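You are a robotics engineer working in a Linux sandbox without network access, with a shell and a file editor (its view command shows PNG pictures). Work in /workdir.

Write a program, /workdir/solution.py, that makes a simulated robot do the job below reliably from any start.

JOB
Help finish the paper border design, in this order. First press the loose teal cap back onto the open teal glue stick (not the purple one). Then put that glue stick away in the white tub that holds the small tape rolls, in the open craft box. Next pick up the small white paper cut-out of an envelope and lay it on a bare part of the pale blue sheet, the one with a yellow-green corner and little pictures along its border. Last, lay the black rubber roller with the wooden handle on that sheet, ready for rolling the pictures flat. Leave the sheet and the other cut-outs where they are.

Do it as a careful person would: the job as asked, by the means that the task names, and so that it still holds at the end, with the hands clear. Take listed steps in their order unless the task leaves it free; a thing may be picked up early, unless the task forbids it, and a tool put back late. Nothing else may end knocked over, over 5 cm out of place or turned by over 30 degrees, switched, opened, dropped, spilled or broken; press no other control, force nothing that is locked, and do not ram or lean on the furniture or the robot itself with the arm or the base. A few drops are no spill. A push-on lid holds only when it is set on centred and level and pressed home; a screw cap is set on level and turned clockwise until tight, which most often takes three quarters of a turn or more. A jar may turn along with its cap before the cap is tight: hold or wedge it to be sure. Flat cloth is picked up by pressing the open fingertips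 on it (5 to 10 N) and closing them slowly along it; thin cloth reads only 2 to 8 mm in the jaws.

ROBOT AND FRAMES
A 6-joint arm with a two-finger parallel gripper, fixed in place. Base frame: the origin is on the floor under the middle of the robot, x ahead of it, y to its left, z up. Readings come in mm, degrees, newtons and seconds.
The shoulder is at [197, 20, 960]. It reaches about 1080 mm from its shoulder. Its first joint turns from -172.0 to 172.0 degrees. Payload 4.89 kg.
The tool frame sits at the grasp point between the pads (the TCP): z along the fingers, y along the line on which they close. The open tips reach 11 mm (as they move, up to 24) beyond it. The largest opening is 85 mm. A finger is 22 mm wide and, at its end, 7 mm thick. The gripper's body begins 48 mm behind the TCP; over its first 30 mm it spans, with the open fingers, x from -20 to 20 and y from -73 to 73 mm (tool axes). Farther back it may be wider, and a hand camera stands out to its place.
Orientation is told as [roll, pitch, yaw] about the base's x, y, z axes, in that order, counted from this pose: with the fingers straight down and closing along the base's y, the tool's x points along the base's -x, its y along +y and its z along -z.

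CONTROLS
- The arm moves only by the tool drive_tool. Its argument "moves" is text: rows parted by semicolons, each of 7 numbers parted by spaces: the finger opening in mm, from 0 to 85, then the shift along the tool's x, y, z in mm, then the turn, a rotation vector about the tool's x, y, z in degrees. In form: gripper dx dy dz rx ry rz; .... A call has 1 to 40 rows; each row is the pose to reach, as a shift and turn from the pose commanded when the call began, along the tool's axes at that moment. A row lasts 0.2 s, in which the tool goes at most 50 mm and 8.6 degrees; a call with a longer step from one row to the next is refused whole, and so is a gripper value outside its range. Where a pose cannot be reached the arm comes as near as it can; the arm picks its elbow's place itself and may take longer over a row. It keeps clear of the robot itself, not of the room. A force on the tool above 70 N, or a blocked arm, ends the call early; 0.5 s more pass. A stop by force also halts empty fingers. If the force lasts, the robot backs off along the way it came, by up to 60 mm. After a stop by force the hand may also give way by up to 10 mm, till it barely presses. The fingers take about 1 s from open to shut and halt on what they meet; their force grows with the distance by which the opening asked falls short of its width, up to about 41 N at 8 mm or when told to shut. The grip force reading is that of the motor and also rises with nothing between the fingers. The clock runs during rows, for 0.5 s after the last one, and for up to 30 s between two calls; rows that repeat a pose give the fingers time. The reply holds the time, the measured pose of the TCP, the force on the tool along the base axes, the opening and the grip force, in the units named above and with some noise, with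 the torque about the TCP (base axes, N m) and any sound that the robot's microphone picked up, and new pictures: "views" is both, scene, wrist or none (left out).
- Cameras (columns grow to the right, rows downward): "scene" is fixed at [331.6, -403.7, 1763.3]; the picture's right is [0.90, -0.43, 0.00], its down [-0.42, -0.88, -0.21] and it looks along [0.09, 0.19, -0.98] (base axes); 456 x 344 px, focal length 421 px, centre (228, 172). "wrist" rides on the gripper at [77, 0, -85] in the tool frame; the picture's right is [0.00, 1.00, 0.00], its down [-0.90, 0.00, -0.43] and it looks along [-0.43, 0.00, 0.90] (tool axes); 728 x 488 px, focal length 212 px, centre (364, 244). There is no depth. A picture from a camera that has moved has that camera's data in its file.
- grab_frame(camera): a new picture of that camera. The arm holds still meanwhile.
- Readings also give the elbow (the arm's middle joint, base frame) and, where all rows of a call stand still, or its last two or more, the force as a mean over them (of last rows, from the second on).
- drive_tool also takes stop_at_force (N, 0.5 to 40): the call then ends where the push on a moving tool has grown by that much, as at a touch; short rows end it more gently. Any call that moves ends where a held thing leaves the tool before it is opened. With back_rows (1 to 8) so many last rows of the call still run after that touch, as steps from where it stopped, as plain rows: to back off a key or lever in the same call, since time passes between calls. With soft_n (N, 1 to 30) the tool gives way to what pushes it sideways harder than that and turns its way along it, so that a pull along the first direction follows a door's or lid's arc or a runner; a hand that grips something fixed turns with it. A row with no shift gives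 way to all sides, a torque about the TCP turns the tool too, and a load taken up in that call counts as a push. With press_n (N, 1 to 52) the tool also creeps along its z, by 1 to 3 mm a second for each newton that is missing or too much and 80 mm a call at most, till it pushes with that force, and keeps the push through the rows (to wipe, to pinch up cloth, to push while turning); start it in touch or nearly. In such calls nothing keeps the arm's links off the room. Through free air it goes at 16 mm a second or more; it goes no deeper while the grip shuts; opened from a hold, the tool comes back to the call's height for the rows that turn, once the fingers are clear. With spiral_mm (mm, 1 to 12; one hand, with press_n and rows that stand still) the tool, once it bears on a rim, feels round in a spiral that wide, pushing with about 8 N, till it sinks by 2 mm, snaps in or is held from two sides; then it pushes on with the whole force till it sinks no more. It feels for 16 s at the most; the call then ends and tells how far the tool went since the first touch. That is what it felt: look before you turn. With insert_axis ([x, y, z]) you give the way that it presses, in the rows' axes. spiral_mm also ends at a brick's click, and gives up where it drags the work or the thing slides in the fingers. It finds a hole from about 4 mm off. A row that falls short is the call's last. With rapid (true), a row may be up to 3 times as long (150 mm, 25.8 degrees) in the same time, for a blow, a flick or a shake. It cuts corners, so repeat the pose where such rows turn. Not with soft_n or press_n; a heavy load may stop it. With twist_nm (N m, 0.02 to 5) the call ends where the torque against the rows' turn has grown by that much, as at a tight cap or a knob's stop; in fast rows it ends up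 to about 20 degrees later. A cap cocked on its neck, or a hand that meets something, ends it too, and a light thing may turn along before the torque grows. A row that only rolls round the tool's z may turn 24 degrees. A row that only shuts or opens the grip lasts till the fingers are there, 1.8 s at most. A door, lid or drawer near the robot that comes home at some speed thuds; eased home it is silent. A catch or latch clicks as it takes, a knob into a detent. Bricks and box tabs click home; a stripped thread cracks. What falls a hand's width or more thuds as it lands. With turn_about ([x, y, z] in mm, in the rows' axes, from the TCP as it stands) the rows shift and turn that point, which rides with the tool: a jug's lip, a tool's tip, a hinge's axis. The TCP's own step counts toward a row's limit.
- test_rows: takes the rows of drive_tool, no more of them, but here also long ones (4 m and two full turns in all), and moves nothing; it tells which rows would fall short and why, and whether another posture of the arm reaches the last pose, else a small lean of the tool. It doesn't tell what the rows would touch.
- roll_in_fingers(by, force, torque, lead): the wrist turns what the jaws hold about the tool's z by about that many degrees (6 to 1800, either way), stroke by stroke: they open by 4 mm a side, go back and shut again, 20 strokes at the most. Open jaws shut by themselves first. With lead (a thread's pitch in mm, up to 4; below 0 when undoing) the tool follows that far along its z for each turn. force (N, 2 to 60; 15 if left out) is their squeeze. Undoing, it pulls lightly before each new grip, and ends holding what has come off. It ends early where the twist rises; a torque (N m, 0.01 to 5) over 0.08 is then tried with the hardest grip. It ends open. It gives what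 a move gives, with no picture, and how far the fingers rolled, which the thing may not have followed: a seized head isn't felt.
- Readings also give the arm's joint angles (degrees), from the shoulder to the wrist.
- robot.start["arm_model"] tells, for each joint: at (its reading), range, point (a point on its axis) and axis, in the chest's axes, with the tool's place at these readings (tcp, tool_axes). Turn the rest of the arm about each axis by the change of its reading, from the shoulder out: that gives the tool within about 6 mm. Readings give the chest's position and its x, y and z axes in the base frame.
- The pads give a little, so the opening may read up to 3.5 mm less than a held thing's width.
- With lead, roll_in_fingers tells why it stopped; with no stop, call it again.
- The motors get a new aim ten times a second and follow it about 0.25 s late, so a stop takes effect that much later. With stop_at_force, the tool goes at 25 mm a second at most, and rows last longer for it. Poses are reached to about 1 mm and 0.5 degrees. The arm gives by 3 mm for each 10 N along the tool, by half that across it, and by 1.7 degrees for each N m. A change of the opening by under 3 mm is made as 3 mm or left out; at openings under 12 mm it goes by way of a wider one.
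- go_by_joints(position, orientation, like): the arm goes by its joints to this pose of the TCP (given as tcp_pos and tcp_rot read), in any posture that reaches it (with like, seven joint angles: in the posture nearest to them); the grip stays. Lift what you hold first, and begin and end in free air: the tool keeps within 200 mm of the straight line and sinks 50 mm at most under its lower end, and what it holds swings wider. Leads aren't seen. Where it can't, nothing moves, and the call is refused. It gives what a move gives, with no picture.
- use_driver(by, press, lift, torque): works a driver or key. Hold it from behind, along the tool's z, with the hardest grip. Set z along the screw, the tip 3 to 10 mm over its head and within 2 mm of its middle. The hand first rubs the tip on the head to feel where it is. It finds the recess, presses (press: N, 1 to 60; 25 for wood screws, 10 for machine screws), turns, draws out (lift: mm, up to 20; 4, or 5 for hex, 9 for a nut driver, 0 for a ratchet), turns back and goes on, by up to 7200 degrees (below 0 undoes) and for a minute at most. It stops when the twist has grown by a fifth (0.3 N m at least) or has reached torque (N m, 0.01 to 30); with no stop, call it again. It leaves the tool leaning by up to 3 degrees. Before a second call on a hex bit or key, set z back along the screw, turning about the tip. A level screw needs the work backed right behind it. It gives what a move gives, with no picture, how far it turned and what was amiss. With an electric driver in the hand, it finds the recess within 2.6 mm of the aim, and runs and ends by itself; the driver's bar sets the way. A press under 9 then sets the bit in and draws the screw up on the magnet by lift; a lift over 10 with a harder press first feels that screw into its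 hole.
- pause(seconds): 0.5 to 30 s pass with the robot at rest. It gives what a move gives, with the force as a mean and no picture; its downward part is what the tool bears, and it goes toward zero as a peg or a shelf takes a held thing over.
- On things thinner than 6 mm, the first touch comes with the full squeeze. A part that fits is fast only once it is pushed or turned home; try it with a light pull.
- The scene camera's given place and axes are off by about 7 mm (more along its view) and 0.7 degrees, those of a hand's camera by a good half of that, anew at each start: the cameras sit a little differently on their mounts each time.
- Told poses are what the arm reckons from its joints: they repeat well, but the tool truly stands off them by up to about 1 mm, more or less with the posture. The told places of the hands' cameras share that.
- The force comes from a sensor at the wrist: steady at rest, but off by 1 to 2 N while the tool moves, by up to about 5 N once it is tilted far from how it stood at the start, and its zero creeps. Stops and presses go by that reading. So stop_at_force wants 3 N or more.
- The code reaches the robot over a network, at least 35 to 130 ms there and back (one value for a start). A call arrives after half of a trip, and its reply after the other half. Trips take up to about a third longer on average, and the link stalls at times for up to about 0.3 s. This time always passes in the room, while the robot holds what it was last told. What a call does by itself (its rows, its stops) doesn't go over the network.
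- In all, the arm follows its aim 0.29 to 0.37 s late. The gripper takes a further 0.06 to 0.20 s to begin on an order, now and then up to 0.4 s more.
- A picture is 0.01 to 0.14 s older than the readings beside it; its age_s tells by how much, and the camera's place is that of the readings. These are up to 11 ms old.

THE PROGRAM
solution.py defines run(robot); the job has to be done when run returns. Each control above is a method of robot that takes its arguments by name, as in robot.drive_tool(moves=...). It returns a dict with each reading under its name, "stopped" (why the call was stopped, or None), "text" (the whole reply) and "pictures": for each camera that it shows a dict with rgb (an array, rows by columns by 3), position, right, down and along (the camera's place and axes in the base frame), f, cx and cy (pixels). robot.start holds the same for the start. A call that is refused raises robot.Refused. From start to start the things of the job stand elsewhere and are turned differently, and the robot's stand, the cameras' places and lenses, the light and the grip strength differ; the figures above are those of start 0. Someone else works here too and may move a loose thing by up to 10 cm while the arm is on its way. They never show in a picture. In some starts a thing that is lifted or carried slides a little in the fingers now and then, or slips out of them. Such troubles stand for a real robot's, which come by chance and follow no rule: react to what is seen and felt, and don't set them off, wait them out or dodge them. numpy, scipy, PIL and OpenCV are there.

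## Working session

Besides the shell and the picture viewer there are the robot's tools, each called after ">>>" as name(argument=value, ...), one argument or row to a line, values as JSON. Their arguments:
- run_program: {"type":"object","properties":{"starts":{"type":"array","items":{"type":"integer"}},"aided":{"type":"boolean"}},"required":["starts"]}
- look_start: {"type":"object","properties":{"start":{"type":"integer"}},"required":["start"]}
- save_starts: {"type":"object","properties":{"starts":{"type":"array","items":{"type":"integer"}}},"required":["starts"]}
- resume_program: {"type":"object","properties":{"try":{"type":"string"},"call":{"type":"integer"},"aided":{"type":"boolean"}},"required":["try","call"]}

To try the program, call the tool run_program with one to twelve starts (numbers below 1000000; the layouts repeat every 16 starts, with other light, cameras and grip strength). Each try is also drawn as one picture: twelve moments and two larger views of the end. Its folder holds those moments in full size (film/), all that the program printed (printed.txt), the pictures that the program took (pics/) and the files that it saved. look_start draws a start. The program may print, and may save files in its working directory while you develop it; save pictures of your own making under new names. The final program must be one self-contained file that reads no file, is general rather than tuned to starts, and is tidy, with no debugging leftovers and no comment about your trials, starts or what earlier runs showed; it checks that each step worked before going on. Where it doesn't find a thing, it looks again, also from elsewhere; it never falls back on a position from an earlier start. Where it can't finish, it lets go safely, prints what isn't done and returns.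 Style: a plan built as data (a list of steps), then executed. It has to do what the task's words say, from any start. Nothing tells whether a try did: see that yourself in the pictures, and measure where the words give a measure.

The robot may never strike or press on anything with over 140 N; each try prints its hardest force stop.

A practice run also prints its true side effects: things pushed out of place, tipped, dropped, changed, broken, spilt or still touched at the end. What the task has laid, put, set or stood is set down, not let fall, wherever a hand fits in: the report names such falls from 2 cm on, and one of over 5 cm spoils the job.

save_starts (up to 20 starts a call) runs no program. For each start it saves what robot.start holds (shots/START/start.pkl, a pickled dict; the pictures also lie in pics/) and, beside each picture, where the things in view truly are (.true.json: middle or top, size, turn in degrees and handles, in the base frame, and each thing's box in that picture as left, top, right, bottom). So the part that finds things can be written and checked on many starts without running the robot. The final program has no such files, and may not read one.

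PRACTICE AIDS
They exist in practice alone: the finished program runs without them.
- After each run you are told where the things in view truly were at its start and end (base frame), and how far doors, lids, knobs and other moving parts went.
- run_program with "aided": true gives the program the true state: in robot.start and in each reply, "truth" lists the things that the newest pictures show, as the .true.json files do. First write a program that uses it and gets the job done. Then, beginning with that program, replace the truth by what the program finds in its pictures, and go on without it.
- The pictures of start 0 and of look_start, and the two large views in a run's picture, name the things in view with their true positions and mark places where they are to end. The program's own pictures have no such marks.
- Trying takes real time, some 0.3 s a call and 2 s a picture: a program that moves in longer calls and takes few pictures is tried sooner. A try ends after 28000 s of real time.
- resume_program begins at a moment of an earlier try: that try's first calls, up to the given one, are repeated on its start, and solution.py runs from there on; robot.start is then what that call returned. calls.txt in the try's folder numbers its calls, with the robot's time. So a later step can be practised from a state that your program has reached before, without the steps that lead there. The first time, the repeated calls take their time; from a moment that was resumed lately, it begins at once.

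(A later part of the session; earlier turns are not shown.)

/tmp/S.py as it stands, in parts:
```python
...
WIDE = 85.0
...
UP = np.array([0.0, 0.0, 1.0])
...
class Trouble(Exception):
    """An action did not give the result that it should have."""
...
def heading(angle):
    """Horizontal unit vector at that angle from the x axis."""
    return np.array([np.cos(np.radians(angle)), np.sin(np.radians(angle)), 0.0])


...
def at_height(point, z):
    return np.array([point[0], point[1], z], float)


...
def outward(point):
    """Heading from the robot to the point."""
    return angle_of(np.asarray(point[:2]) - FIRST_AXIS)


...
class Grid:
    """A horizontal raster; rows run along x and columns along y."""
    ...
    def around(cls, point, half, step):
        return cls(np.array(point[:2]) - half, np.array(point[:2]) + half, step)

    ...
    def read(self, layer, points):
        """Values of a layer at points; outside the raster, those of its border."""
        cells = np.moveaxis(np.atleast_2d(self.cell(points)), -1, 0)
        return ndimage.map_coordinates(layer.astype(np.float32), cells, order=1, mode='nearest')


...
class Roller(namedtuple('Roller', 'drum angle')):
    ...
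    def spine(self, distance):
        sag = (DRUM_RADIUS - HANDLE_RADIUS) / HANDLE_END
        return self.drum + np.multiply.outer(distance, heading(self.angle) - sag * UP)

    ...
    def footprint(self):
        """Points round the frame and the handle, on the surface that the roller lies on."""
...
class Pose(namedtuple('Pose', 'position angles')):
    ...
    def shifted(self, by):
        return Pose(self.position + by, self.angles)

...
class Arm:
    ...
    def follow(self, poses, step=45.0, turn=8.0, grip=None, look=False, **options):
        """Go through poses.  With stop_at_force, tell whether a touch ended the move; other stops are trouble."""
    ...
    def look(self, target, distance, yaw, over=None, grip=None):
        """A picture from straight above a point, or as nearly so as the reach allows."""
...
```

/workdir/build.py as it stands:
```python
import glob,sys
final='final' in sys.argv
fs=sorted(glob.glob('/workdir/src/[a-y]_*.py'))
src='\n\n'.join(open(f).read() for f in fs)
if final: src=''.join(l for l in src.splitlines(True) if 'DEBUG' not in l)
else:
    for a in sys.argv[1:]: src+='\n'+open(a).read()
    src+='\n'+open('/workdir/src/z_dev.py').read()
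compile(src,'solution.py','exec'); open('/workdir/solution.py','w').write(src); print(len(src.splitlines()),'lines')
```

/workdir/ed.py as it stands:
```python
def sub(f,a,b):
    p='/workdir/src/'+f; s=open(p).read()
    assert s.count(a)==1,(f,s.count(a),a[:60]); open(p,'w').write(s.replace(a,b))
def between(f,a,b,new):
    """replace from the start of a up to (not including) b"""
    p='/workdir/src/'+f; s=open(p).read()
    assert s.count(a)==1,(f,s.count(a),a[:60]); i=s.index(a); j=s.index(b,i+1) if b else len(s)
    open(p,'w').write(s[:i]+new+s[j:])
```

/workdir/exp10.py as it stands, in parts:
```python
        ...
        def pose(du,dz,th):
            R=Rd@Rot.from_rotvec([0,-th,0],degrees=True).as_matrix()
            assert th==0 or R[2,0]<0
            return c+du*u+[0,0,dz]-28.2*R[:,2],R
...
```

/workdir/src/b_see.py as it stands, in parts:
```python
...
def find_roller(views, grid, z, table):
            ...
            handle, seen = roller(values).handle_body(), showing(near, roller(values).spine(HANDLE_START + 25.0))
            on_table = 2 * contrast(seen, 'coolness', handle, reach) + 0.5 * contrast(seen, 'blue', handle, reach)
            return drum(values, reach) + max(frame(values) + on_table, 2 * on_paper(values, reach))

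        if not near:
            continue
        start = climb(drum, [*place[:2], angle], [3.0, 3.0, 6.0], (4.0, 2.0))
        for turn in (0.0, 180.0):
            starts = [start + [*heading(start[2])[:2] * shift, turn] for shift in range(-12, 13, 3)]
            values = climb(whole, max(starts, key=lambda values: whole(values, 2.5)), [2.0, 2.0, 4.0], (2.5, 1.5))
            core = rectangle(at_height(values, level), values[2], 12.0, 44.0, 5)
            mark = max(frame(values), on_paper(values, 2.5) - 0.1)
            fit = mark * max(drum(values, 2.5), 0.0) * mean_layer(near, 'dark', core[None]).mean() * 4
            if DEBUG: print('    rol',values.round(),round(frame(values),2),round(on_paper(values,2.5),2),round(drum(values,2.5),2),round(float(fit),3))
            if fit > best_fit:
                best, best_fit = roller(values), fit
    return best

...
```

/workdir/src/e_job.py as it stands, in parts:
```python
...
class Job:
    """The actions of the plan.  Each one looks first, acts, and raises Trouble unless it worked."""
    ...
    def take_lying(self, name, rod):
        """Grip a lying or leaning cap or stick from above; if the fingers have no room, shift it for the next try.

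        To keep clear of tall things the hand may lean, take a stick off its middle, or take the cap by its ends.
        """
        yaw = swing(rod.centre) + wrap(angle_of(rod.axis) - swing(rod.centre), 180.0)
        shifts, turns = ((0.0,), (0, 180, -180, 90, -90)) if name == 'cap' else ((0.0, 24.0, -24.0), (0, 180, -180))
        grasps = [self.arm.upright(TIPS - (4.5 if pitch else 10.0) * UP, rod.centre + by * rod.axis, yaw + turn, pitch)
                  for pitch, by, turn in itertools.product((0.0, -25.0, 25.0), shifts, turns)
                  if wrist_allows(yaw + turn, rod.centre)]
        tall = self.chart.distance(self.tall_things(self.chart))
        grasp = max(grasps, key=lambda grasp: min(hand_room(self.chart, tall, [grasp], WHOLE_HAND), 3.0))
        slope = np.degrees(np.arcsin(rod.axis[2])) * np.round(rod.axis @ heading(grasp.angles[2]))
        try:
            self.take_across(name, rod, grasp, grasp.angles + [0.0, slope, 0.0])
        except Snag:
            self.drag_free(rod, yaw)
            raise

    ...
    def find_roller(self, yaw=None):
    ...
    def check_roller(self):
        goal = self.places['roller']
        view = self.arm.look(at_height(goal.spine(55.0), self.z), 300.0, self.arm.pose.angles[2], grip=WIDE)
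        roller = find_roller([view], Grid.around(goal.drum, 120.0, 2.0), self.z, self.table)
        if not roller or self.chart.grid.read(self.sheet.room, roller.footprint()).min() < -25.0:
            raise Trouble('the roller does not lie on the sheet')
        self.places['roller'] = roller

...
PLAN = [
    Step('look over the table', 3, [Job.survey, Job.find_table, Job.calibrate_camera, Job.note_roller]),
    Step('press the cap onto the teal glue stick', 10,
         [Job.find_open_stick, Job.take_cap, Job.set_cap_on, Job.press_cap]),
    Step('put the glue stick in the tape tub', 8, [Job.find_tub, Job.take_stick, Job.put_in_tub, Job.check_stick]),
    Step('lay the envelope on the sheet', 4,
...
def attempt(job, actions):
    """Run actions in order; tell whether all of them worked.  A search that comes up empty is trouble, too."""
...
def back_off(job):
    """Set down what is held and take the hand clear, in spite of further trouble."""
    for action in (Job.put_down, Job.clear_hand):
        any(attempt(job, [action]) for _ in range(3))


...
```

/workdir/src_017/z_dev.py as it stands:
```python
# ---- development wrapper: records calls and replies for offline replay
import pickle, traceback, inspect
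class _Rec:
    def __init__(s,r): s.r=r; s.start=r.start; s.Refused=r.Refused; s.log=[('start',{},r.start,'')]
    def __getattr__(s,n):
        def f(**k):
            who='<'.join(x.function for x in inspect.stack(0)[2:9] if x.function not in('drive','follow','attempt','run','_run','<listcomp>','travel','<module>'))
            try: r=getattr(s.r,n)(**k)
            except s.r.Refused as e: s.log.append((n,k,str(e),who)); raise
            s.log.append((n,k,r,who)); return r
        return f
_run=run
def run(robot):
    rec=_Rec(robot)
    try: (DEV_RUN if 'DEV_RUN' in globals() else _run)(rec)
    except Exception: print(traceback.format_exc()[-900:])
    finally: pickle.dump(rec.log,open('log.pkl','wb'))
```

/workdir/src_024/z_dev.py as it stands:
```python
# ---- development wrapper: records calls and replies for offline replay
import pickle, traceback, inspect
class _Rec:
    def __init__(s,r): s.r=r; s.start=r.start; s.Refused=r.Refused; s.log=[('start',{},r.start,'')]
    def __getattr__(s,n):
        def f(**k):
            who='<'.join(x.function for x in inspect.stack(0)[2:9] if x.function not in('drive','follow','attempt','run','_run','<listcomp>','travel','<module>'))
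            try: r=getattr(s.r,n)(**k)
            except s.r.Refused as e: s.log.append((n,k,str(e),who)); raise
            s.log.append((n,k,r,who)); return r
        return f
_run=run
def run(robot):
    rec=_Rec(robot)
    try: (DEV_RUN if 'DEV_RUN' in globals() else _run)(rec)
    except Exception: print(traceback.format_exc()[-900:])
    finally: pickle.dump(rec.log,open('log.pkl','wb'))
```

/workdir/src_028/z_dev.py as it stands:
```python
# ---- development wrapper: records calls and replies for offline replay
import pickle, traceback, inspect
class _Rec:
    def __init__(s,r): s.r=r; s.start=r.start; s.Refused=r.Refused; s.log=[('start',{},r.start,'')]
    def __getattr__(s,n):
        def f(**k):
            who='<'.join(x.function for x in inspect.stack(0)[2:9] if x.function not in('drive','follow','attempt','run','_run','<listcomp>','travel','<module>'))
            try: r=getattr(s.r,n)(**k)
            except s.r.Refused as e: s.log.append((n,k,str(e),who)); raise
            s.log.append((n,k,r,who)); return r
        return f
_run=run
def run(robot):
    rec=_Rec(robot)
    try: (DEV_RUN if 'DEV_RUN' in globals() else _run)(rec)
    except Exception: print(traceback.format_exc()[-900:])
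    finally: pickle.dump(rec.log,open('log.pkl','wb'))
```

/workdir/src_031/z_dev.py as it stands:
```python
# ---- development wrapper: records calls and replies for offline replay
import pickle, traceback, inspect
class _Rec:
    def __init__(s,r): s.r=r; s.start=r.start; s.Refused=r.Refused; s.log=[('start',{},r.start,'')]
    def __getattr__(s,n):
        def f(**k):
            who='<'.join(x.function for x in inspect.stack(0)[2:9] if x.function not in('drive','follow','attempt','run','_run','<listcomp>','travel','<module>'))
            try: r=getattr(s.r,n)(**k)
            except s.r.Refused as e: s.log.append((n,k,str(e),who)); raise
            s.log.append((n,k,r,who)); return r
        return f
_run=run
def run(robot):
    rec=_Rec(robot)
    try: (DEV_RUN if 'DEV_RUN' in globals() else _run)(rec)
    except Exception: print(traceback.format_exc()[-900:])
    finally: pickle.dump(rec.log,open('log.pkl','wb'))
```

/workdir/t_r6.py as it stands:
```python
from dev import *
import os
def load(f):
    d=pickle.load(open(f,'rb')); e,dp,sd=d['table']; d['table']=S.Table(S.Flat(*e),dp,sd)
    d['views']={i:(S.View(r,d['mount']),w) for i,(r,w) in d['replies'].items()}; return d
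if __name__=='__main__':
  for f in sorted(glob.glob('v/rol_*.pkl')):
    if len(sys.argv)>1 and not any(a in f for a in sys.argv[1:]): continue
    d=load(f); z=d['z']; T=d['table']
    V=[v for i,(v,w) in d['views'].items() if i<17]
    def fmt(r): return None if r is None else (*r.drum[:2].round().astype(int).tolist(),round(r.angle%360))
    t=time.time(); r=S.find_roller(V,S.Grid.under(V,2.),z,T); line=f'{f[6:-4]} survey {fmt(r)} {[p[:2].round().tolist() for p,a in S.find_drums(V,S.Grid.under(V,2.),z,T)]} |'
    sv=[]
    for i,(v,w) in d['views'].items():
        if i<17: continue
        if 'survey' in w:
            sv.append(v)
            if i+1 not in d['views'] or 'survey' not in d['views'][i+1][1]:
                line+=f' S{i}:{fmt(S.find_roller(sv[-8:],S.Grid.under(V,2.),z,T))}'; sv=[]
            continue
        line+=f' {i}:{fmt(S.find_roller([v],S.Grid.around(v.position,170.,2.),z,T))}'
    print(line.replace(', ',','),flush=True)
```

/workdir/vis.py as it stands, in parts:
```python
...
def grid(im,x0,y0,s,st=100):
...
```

View /workdir/v/a.png

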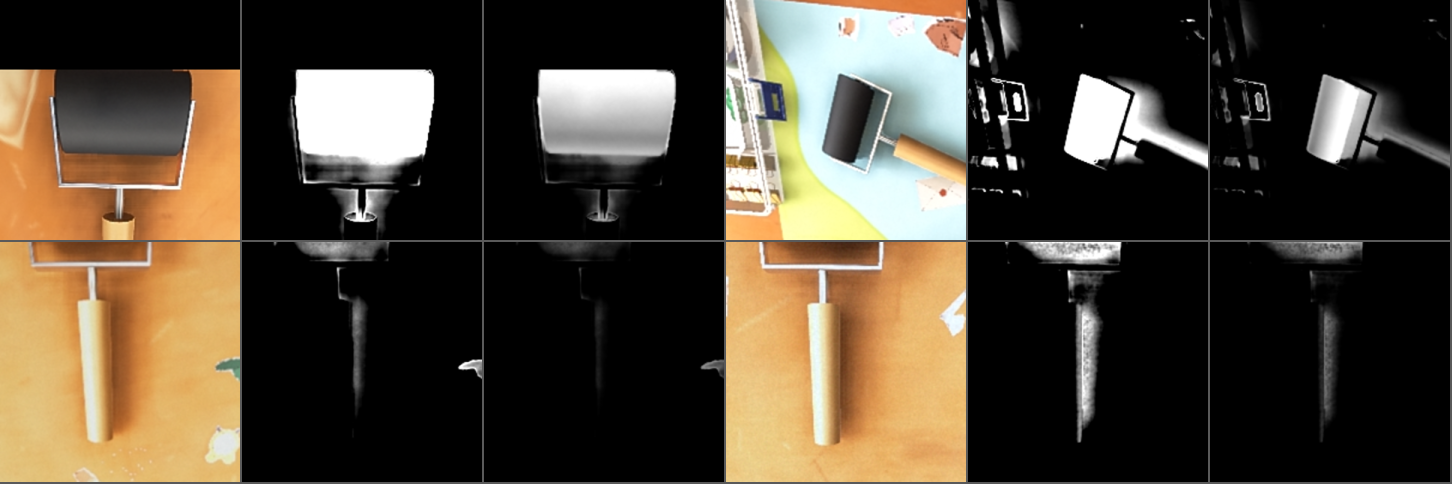

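```bash
cd /workdir && cat > e1.py <<'E'
from ed import *
sub('b_see.py',"""            starts = [start + [*heading(start[2])[:2] * shift, turn] for shift in range(-12, 13, 3)]
""","""            starts = [start + [*heading(start[2])[:2] * shift, turn + skew]
                      for shift, skew in itertools.product(range(-12, 13, 3), range(-12, 13, 6))]
""")
E
python3 e1.py; time (python3 t_r6.py 025 026 029 032 > v/new0.txt & python3 t_r6.py 033 035 > v/new1.txt; wait)
cat > e2.py <<'E'
import re
for k in '01':
    for a,b in zip(open(f'v/old{k}.txt'),open(f'v/new{k}.txt')):
        def P(l):
            d=dict(re.findall(r'(S?\d+):(None|\([^)]*\))',l)); d['s']=re.search(r'survey (None|\([^)]*\))',l).group(1); return {k:eval(v) for k,v in d.items()}
        A,B=P(a),P(b); out=[]
        for q in A:
            x,y=A[q],B[q]
            if (x is None)!=(y is None) or (x and max(abs(x[0]-y[0]),abs(x[1]-y[1]),abs((x[2]-y[2]+180)%360-180))>2): out.append((q,x,y))
        n=[q for q in B if B[q] is None]
        if out or n: print(a.split()[0],out,'none:',n)
E
python3 e2.py
```

```text
025_start2 [('s', (618, -740, 313), (617, -743, 311))] none: []
029_start111 [] none: ['165']
029_start112 [] none: ['86', '108']
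029_start116 [('101', (579, -680, 306), None)] none: ['101']
032_start202 [] none: ['s']
035_start9 [('250', None, (474, 123, 290)), ('253', None, (475, 123, 290)), ('263', None, (474, 123, 290)), ('270', None, (475, 123, 290))] none: ['254']
real	2m29.448s
user	4m22.469s
sys	0m2.299s
```

```bash
cd /workdir && cat > e1.py <<'E'
from ed import *
between('e_job.py',"    def check_roller(self):","    # ------------------------------------------------------------ after trouble",'''    def check_roller(self):
        goal = self.places['roller']
        for distance, yaw in ((300.0, self.arm.pose.angles[2]), (340.0, outward(goal.drum))):
            view = self.arm.look(at_height(goal.spine(55.0), self.z), distance, yaw, grip=WIDE)
            roller = find_roller([view], Grid.around(goal.drum, 120.0, 2.0), self.z, self.table)
            if roller and self.chart.grid.read(self.sheet.room, roller.footprint()).min() > -25.0:
                self.places['roller'] = roller
                return
        raise Trouble('the roller does not lie on the sheet')

''')
E
cat ed.py; python3 e1.py; grep -n "def check_roller" -A16 src/e_job.py; python3 lg.py 035_start9 | cut -c1-190 | sed -n 24,82p | grep -v "look<look_about\|clear_hand"
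```

```text
def sub(f,a,b):
    p='/workdir/src/'+f; s=open(p).read()
    assert s.count(a)==1,(f,s.count(a),a[:60]); open(p,'w').write(s.replace(a,b))
def between(f,a,b,new):
    """replace from the start of a up to (not including) b"""
    p='/workdir/src/'+f; s=open(p).read()
    assert s.count(a)==1,(f,s.count(a),a[:60]); i=s.index(a); j=s.index(b,i+1) if b else len(s)
    open(p,'w').write(s[:i]+new+s[j:])
738:    def check_roller(self):
739-        goal = self.places['roller']
740-        for distance, yaw in ((300.0, self.arm.pose.angles[2]), (340.0, outward(goal.drum))):
741-            view = self.arm.look(at_height(goal.spine(55.0), self.z), distance, yaw, grip=WIDE)
742-            roller = find_roller([view], Grid.around(goal.drum, 120.0, 2.0), self.z, self.table)
743-            if roller and self.chart.grid.read(self.sheet.room, roller.footprint()).min() > -25.0:
744-                self.places['roller'] = roller
745-                return
746-        raise Trouble('the roller does not lie on the sheet')
747-
748-    # ------------------------------------------------------------ after trouble, and at the end
749-
750-    def put_down(self):
751-        """Set down what the fingers still hold, on the nearest bare table."""
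752-        arm = self.arm
753-        if self.held:
754-            self.check_grip()
23 97s [534.3, -371.9, 811.9] [0, 0, 16] F [0, 1, 0] o 41.6 g 0     carry<see_neck<set_cap_on
24 98s [534.7, -371.8, 817.6] [0, 0, 16] F [-1, 0, 0] o 41.6 g 0     carry<see_neck<set_cap_on
33 126s [614.3, -331.1, 821.0] [0, 0, -75] F [-1, 0, 0] o 39.6 g 0 P    take_across<take_lying<bring_to_open<fin
34 129s [613.5, -331.9, 786.7] [0, 0, -75] F [-1, 0, 1] o 39.6 g 0  stopped in row 12: the force on the tool changed b {'stop_at_force': 3.0}  feel<take_across<take_lying<bring_to_ope
35 131s [612.8, -331.2, 836.6] [0, 0, -75] F [-1, 0, 0] o 11.6 g 0     drag_free<take_lying<bring_to_open<find_
36 132s [612.8, -331.2, 836.5] [0, 0, -75] F [-1, 1, 0] o 11.6 g 0     jaws<drag_free<take_lying<bring_to_open<
37 136s [614.0, -331.2, 797.1] [0, 0, -75] F [0, 0, 1] o 11.6 g 0  stopped in row 16: the force on the tool changed b {'stop_at_force': 3.0}  feel<drag_free<take_lying<bring_to_open<
38 139s [641.1, -323.8, 798.6] [0, 0, -75] F [-1, 1, 3] o 11.6 g 0   {'press_n': 3.0, 'stop_at_force': 10.0}  drag_free<take_lying<bring_to_open<find_
39 140s [641.1, -324.0, 837.9] [0, 0, -75] F [-1, 0, 0] o 11.6 g 0     lift<drag_free<take_lying<bring_to_open<
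46 161s [622.0, -329.3, 822.0] [0, 0, -75] F [-1, 1, 0] o 40.0 g 0 P    take_across<take_lying<bring_to_open<fin
47 164s [623.7, -329.4, 788.4] [0, 0, -75] F [-2, 0, 2] o 40.0 g 0  stopped in row 11: the force on the tool changed b {'stop_at_force': 3.0}  feel<take_across<take_lying<bring_to_ope
48 166s [622.0, -329.1, 836.7] [0, 0, -75] F [-1, 1, 0] o 12.4 g 0     drag_free<take_lying<bring_to_open<find_
49 167s [622.0, -329.1, 836.7] [0, 0, -75] F [-1, 0, 0] o 12.4 g 0     jaws<drag_free<take_lying<bring_to_open<
50 171s [621.9, -329.1, 797.3] [0, 0, -75] F [-2, 0, 2] o 12.4 g 0  stopped in row 16: the force on the tool changed b {'stop_at_force': 3.0}  feel<drag_free<take_lying<bring_to_open<
51 174s [649.5, -321.7, 798.8] [0, 0, -75] F [-1, 0, 3] o 12.0 g 0   {'press_n': 3.0, 'stop_at_force': 10.0}  drag_free<take_lying<bring_to_open<find_
52 176s [649.4, -321.3, 837.6] [0, 0, -75] F [-1, 0, 0] o 12.4 g 0     lift<drag_free<take_lying<bring_to_open<
59 196s [625.0, -329.7, 821.7] [0, 0, -76] F [0, 0, 1] o 39.6 g 0 P    take_across<take_lying<bring_to_open<fin
60 199s [624.6, -328.2, 788.3] [0, 0, -76] F [0, 0, 3] o 39.6 g 0  stopped in row 11: the force on the tool changed b {'stop_at_force': 3.0}  feel<take_across<take_lying<bring_to_ope
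61 201s [624.4, -328.5, 836.2] [0, 0, -76] F [-1, 0, 0] o 11.6 g 0     drag_free<take_lying<bring_to_open<find_
62 202s [624.4, -328.5, 836.2] [0, 0, -76] F [-1, 0, 1] o 11.6 g 0     jaws<drag_free<take_lying<bring_to_open<
63 206s [624.8, -328.7, 797.3] [0, 0, -76] F [0, 1, 2] o 12.0 g 0  stopped in row 16: the force on the tool changed b {'stop_at_force': 3.0}  feel<drag_free<take_lying<bring_to_open<
64 209s [598.1, -334.7, 798.4] [0, 0, -76] F [-1, 1, 1] o 11.6 g 0   {'press_n': 3.0, 'stop_at_force': 10.0}  drag_free<take_lying<bring_to_open<find_
65 211s [597.9, -335.0, 838.4] [0, 0, -76] F [0, 0, 0] o 11.6 g 0     lift<drag_free<take_lying<bring_to_open<
72 231s [612.8, -331.3, 821.7] [0, 0, -77] F [-1, 1, 1] o 40.0 g 0 P    take_across<take_lying<bring_to_open<fin
73 234s [612.9, -331.2, 786.5] [0, 0, -76] F [-2, 0, 2] o 40.4 g 0  stopped in row 11: the force on the tool changed b {'stop_at_force': 3.0}  feel<take_across<take_lying<bring_to_ope
74 236s [612.9, -331.6, 836.9] [0, 0, -76] F [-1, 1, 0] o 12.4 g 0     drag_free<take_lying<bring_to_open<find_
75 237s [612.9, -331.6, 836.8] [0, 0, -76] F [-1, 1, 0] o 12.4 g 0     jaws<drag_free<take_lying<bring_to_open<
76 241s [613.5, -332.0, 797.0] [0, 0, -76] F [-2, 0, 1] o 12.4 g 0  stopped in row 16: the force on the tool changed b {'stop_at_force': 3.0}  feel<drag_free<take_lying<bring_to_open<
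77 244s [641.3, -325.4, 798.9] [0, 0, -76] F [0, -1, 3] o 12.0 g 0   {'press_n': 3.0, 'stop_at_force': 10.0}  drag_free<take_lying<bring_to_open<find_
78 246s [640.7, -324.9, 838.7] [0, 0, -76] F [-1, 0, 0] o 12.4 g 0     lift<drag_free<take_lying<bring_to_open<
```

```bash
cd /workdir && cat > e1.py <<'E'
from ed import *
sub('e_job.py',"""        To keep clear of tall things the hand may lean, take a stick off its middle, or take the cap by its ends.
""","""        To keep clear of other things the hand may lean, take a stick off its middle, or take the cap by its ends.
""")
sub('e_job.py',"""((0.0, 24.0, -24.0), (0, 180, -180))
""","""((0.0, 24.0, -24.0), (0, 180, -180))
        turns = sorted(turns, key=lambda turn: (turn // 90 + self.snags) % 2)
""")
E
python3 e1.py; cat dev_resume.py; sed -n 20,32p runs/035_start9/calls.txt | cut -c1-150
cat > dev_cap.py <<'E'
def DEV_RUN(robot):
    job=Job(robot)
    job.arm.follow([job.arm.pose.shifted(150*UP)])
    for step in PLAN[:2]:
        for _ in range(step.tries):
            if attempt(job,step.actions): print('ok'); break
            back_off(job)
    back_off(job)
E
python3 build.py dev_cap.py
```

```text
# resume after the cap is on: fresh survey, then the tub step
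def DEV_RUN(robot):
    robot.start=dict(robot.start); robot.start['pictures']=robot.grab_frame(camera='scene')['pictures']
    job=Job(robot); job.cap_is_on=True; job.arm.ceiling=1100.
    attempt(job,PLAN[0].actions); job.falls['glue stick']=np.array(FALL)
    for _ in range(6):
        if attempt(job,PLAN[2].actions): print('ok'); break
        back_off(job)
FALL=[630.,-170.,750.]
20 89.5 s drive_tool
21 91.5 s drive_tool
22 95.8 s drive_tool
23 97.2 s drive_tool
24 98.1 s drive_tool
25 99.7 s drive_tool
26 102.0 s drive_tool
27 106.8 s drive_tool
28 109.8 s drive_tool
29 113.9 s drive_tool
30 116.2 s drive_tool
31 119.5 s drive_tool
32 121.9 s drive_tool
2142 lines
```

```bash
cd /workdir && cat > dev_cap.py <<'E'
def DEV_RUN(robot):
    robot.start=dict(robot.start); robot.start['pictures']=robot.grab_frame(camera='scene')['pictures']
    job=Job(robot); job.arm.ceiling=1100.
    for step in PLAN[:2]:
        for _ in range(step.tries):
            if attempt(job,step.actions): print('ok'); break
            back_off(job)
    back_off(job)
E
python3 build.py dev_cap.py
```

```text
2142 lines
```

>>> resume_program(
  try="035_start9",
  call=27,
)

```text
start 9: the program ran to its end; ended at 382 s after 99 calls; force stops 0; side effects: none; picture: runs/036_start9/film.png
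truly, at the start (base frame, mm): glue stick middle [435.0, -405.0, 796.0], turned -90.0 degrees; tape tub middle [433.0, -147.0, 777.0], turned -86.0 degrees; envelope cut-out middle [665.0, -354.0, 750.0], its own corners [[652.0, -327.0, 750.0], [645.0, -378.0, 751.0], [678.0, -383.0, 751.0], [685.0, -331.0, 750.0]], 100% lying open; border sheet middle [513.0, 56.0, 750.0], its own corners [[396.0, 188.0, 750.0], [414.0, -91.0, 750.0], [630.0, -76.0, 750.0], [612.0, 202.0, 750.0]], 100% lying open; rubber roller middle [507.0, -764.0, 762.0], turned 142.0 degrees; glue stick cap middle [412.0, -455.0, 832.0], turned -90.0 degrees; glue stick middle [412.0, -455.0, 796.0], turned -90.0 degrees; glue stick paste middle [435.0, -405.0, 797.0], slid to -0.0 (shut 0.0, open 48.0); glue stick wheel middle [412.0, -455.0, 756.0], turned to -0.0 degrees (shut 0.0, open 2880.0); glue stick wheel middle [435.0, -405.0, 756.0], turned to -0.0 degrees (shut 0.0, open 2880.0); roller drum middle [455.0, -723.0, 766.0], turned to 2.9 degrees (shut 0.0, open 360.0)
truly, at the end (base frame, mm): glue stick middle [435.0, -405.0, 796.0], turned -90.0 degrees; tape tub middle [433.0, -147.0, 777.0], turned -86.0 degrees; envelope cut-out middle [665.0, -354.0, 750.0], its own corners [[652.0, -326.0, 750.0], [645.0, -378.0, 751.0], [678.0, -383.0, 751.0], [685.0, -331.0, 750.0]], 100% lying open; border sheet middle [513.0, 56.0, 750.0], its own corners [[396.0, 188.0, 750.0], [414.0, -91.0, 750.0], [630.0, -76.0, 750.0], [612.0, 202.0, 750.0]], 100% lying open; rubber roller middle [507.0, -764.0, 762.0], turned 142.0 degrees; glue stick cap middle [435.0, -405.0, 832.0], turned -15.0 degrees; glue stick cap middle [412.0, -455.0, 832.0], turned -90.0 degrees; box lid middle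 [498.0, -278.0, 769.0], turned to 188.0 degrees (shut 0.0, open 188.0); cap cut-out middle [541.0, -456.0, 750.0], its own corners [[532.0, -439.0, 750.0], [534.0, -479.0, 751.0], [554.0, -452.0, 750.0], [548.0, -441.0, 750.0]], 100% lying open; shoe cut-out middle [585.0, -421.0, 750.0], its own corners [[570.0, -408.0, 750.0], [587.0, -445.0, 751.0], [597.0, -411.0, 750.0], [589.0, -399.0, 750.0]], 100% lying open; clock cut-out middle [599.0, -477.0, 750.0], its own corners [[588.0, -460.0, 750.0], [581.0, -481.0, 751.0], [609.0, -492.0, 751.0], [615.0, -467.0, 750.0]], 100% lying open; paper tape roll middle [425.0, -157.0, 765.0], turned -90.0 degrees; camera cut-out middle [666.0, -465.0, 750.0], its own corners [[658.0, -443.0, 750.0], [649.0, -480.0, 751.0], [671.0, -486.0, 751.0], [680.0, -449.0, 750.0]], 100% lying open; eraser middle [512.0, -165.0, 763.0], turned -82.0 degrees; button tub middle [501.0, -143.0, 777.0], turned -86.0 degrees; compartment box middle [488.0, -143.0, 770.0], turned -86.0 degrees
truly, parts that move: glue stick paste slides from 0 (shut) to 48 (open) mm: -0 at the start, -0 to -0 on the way, 0 at the end; glue stick wheel turns from 0 (shut) to 2880 (open) degrees: -0 at the start, -0 to -0 on the way, -0 at the end; glue stick wheel turns from 0 (shut) to 2880 (open) degrees: -0 at the start, -0 to -0 on the way, -0 at the end; roller drum turns from 0 (shut) to 360 (open) degrees: 2.9 at the start, 2.9 to 2.9 on the way, 2.9 at the end; glue stick wheel turns from 0 (shut) to 2880 (open) degrees: -0 at the start, -0 to -0 on the way, -0 at the end; box lid turns from 0 (shut) to 188 (open) degrees: 188 at the start, 188 to 188 on the way, 188 at the end; binder clip jaw turns from 0 (shut) to 35 (open) degrees: -0 at the start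, -0 to -0 on the way, -0 at the end; box latch turns from 0 (shut) to 128 (open) degrees: 128 at the start, 128 to 128 on the way, 128 at the end
ok
Trouble: the fingers met something beside the cap.
ok
```

```bash
cd /workdir && python3 build.py && rm -rf src_036 && cp -r src src_036
```

```text
2133 lines
```

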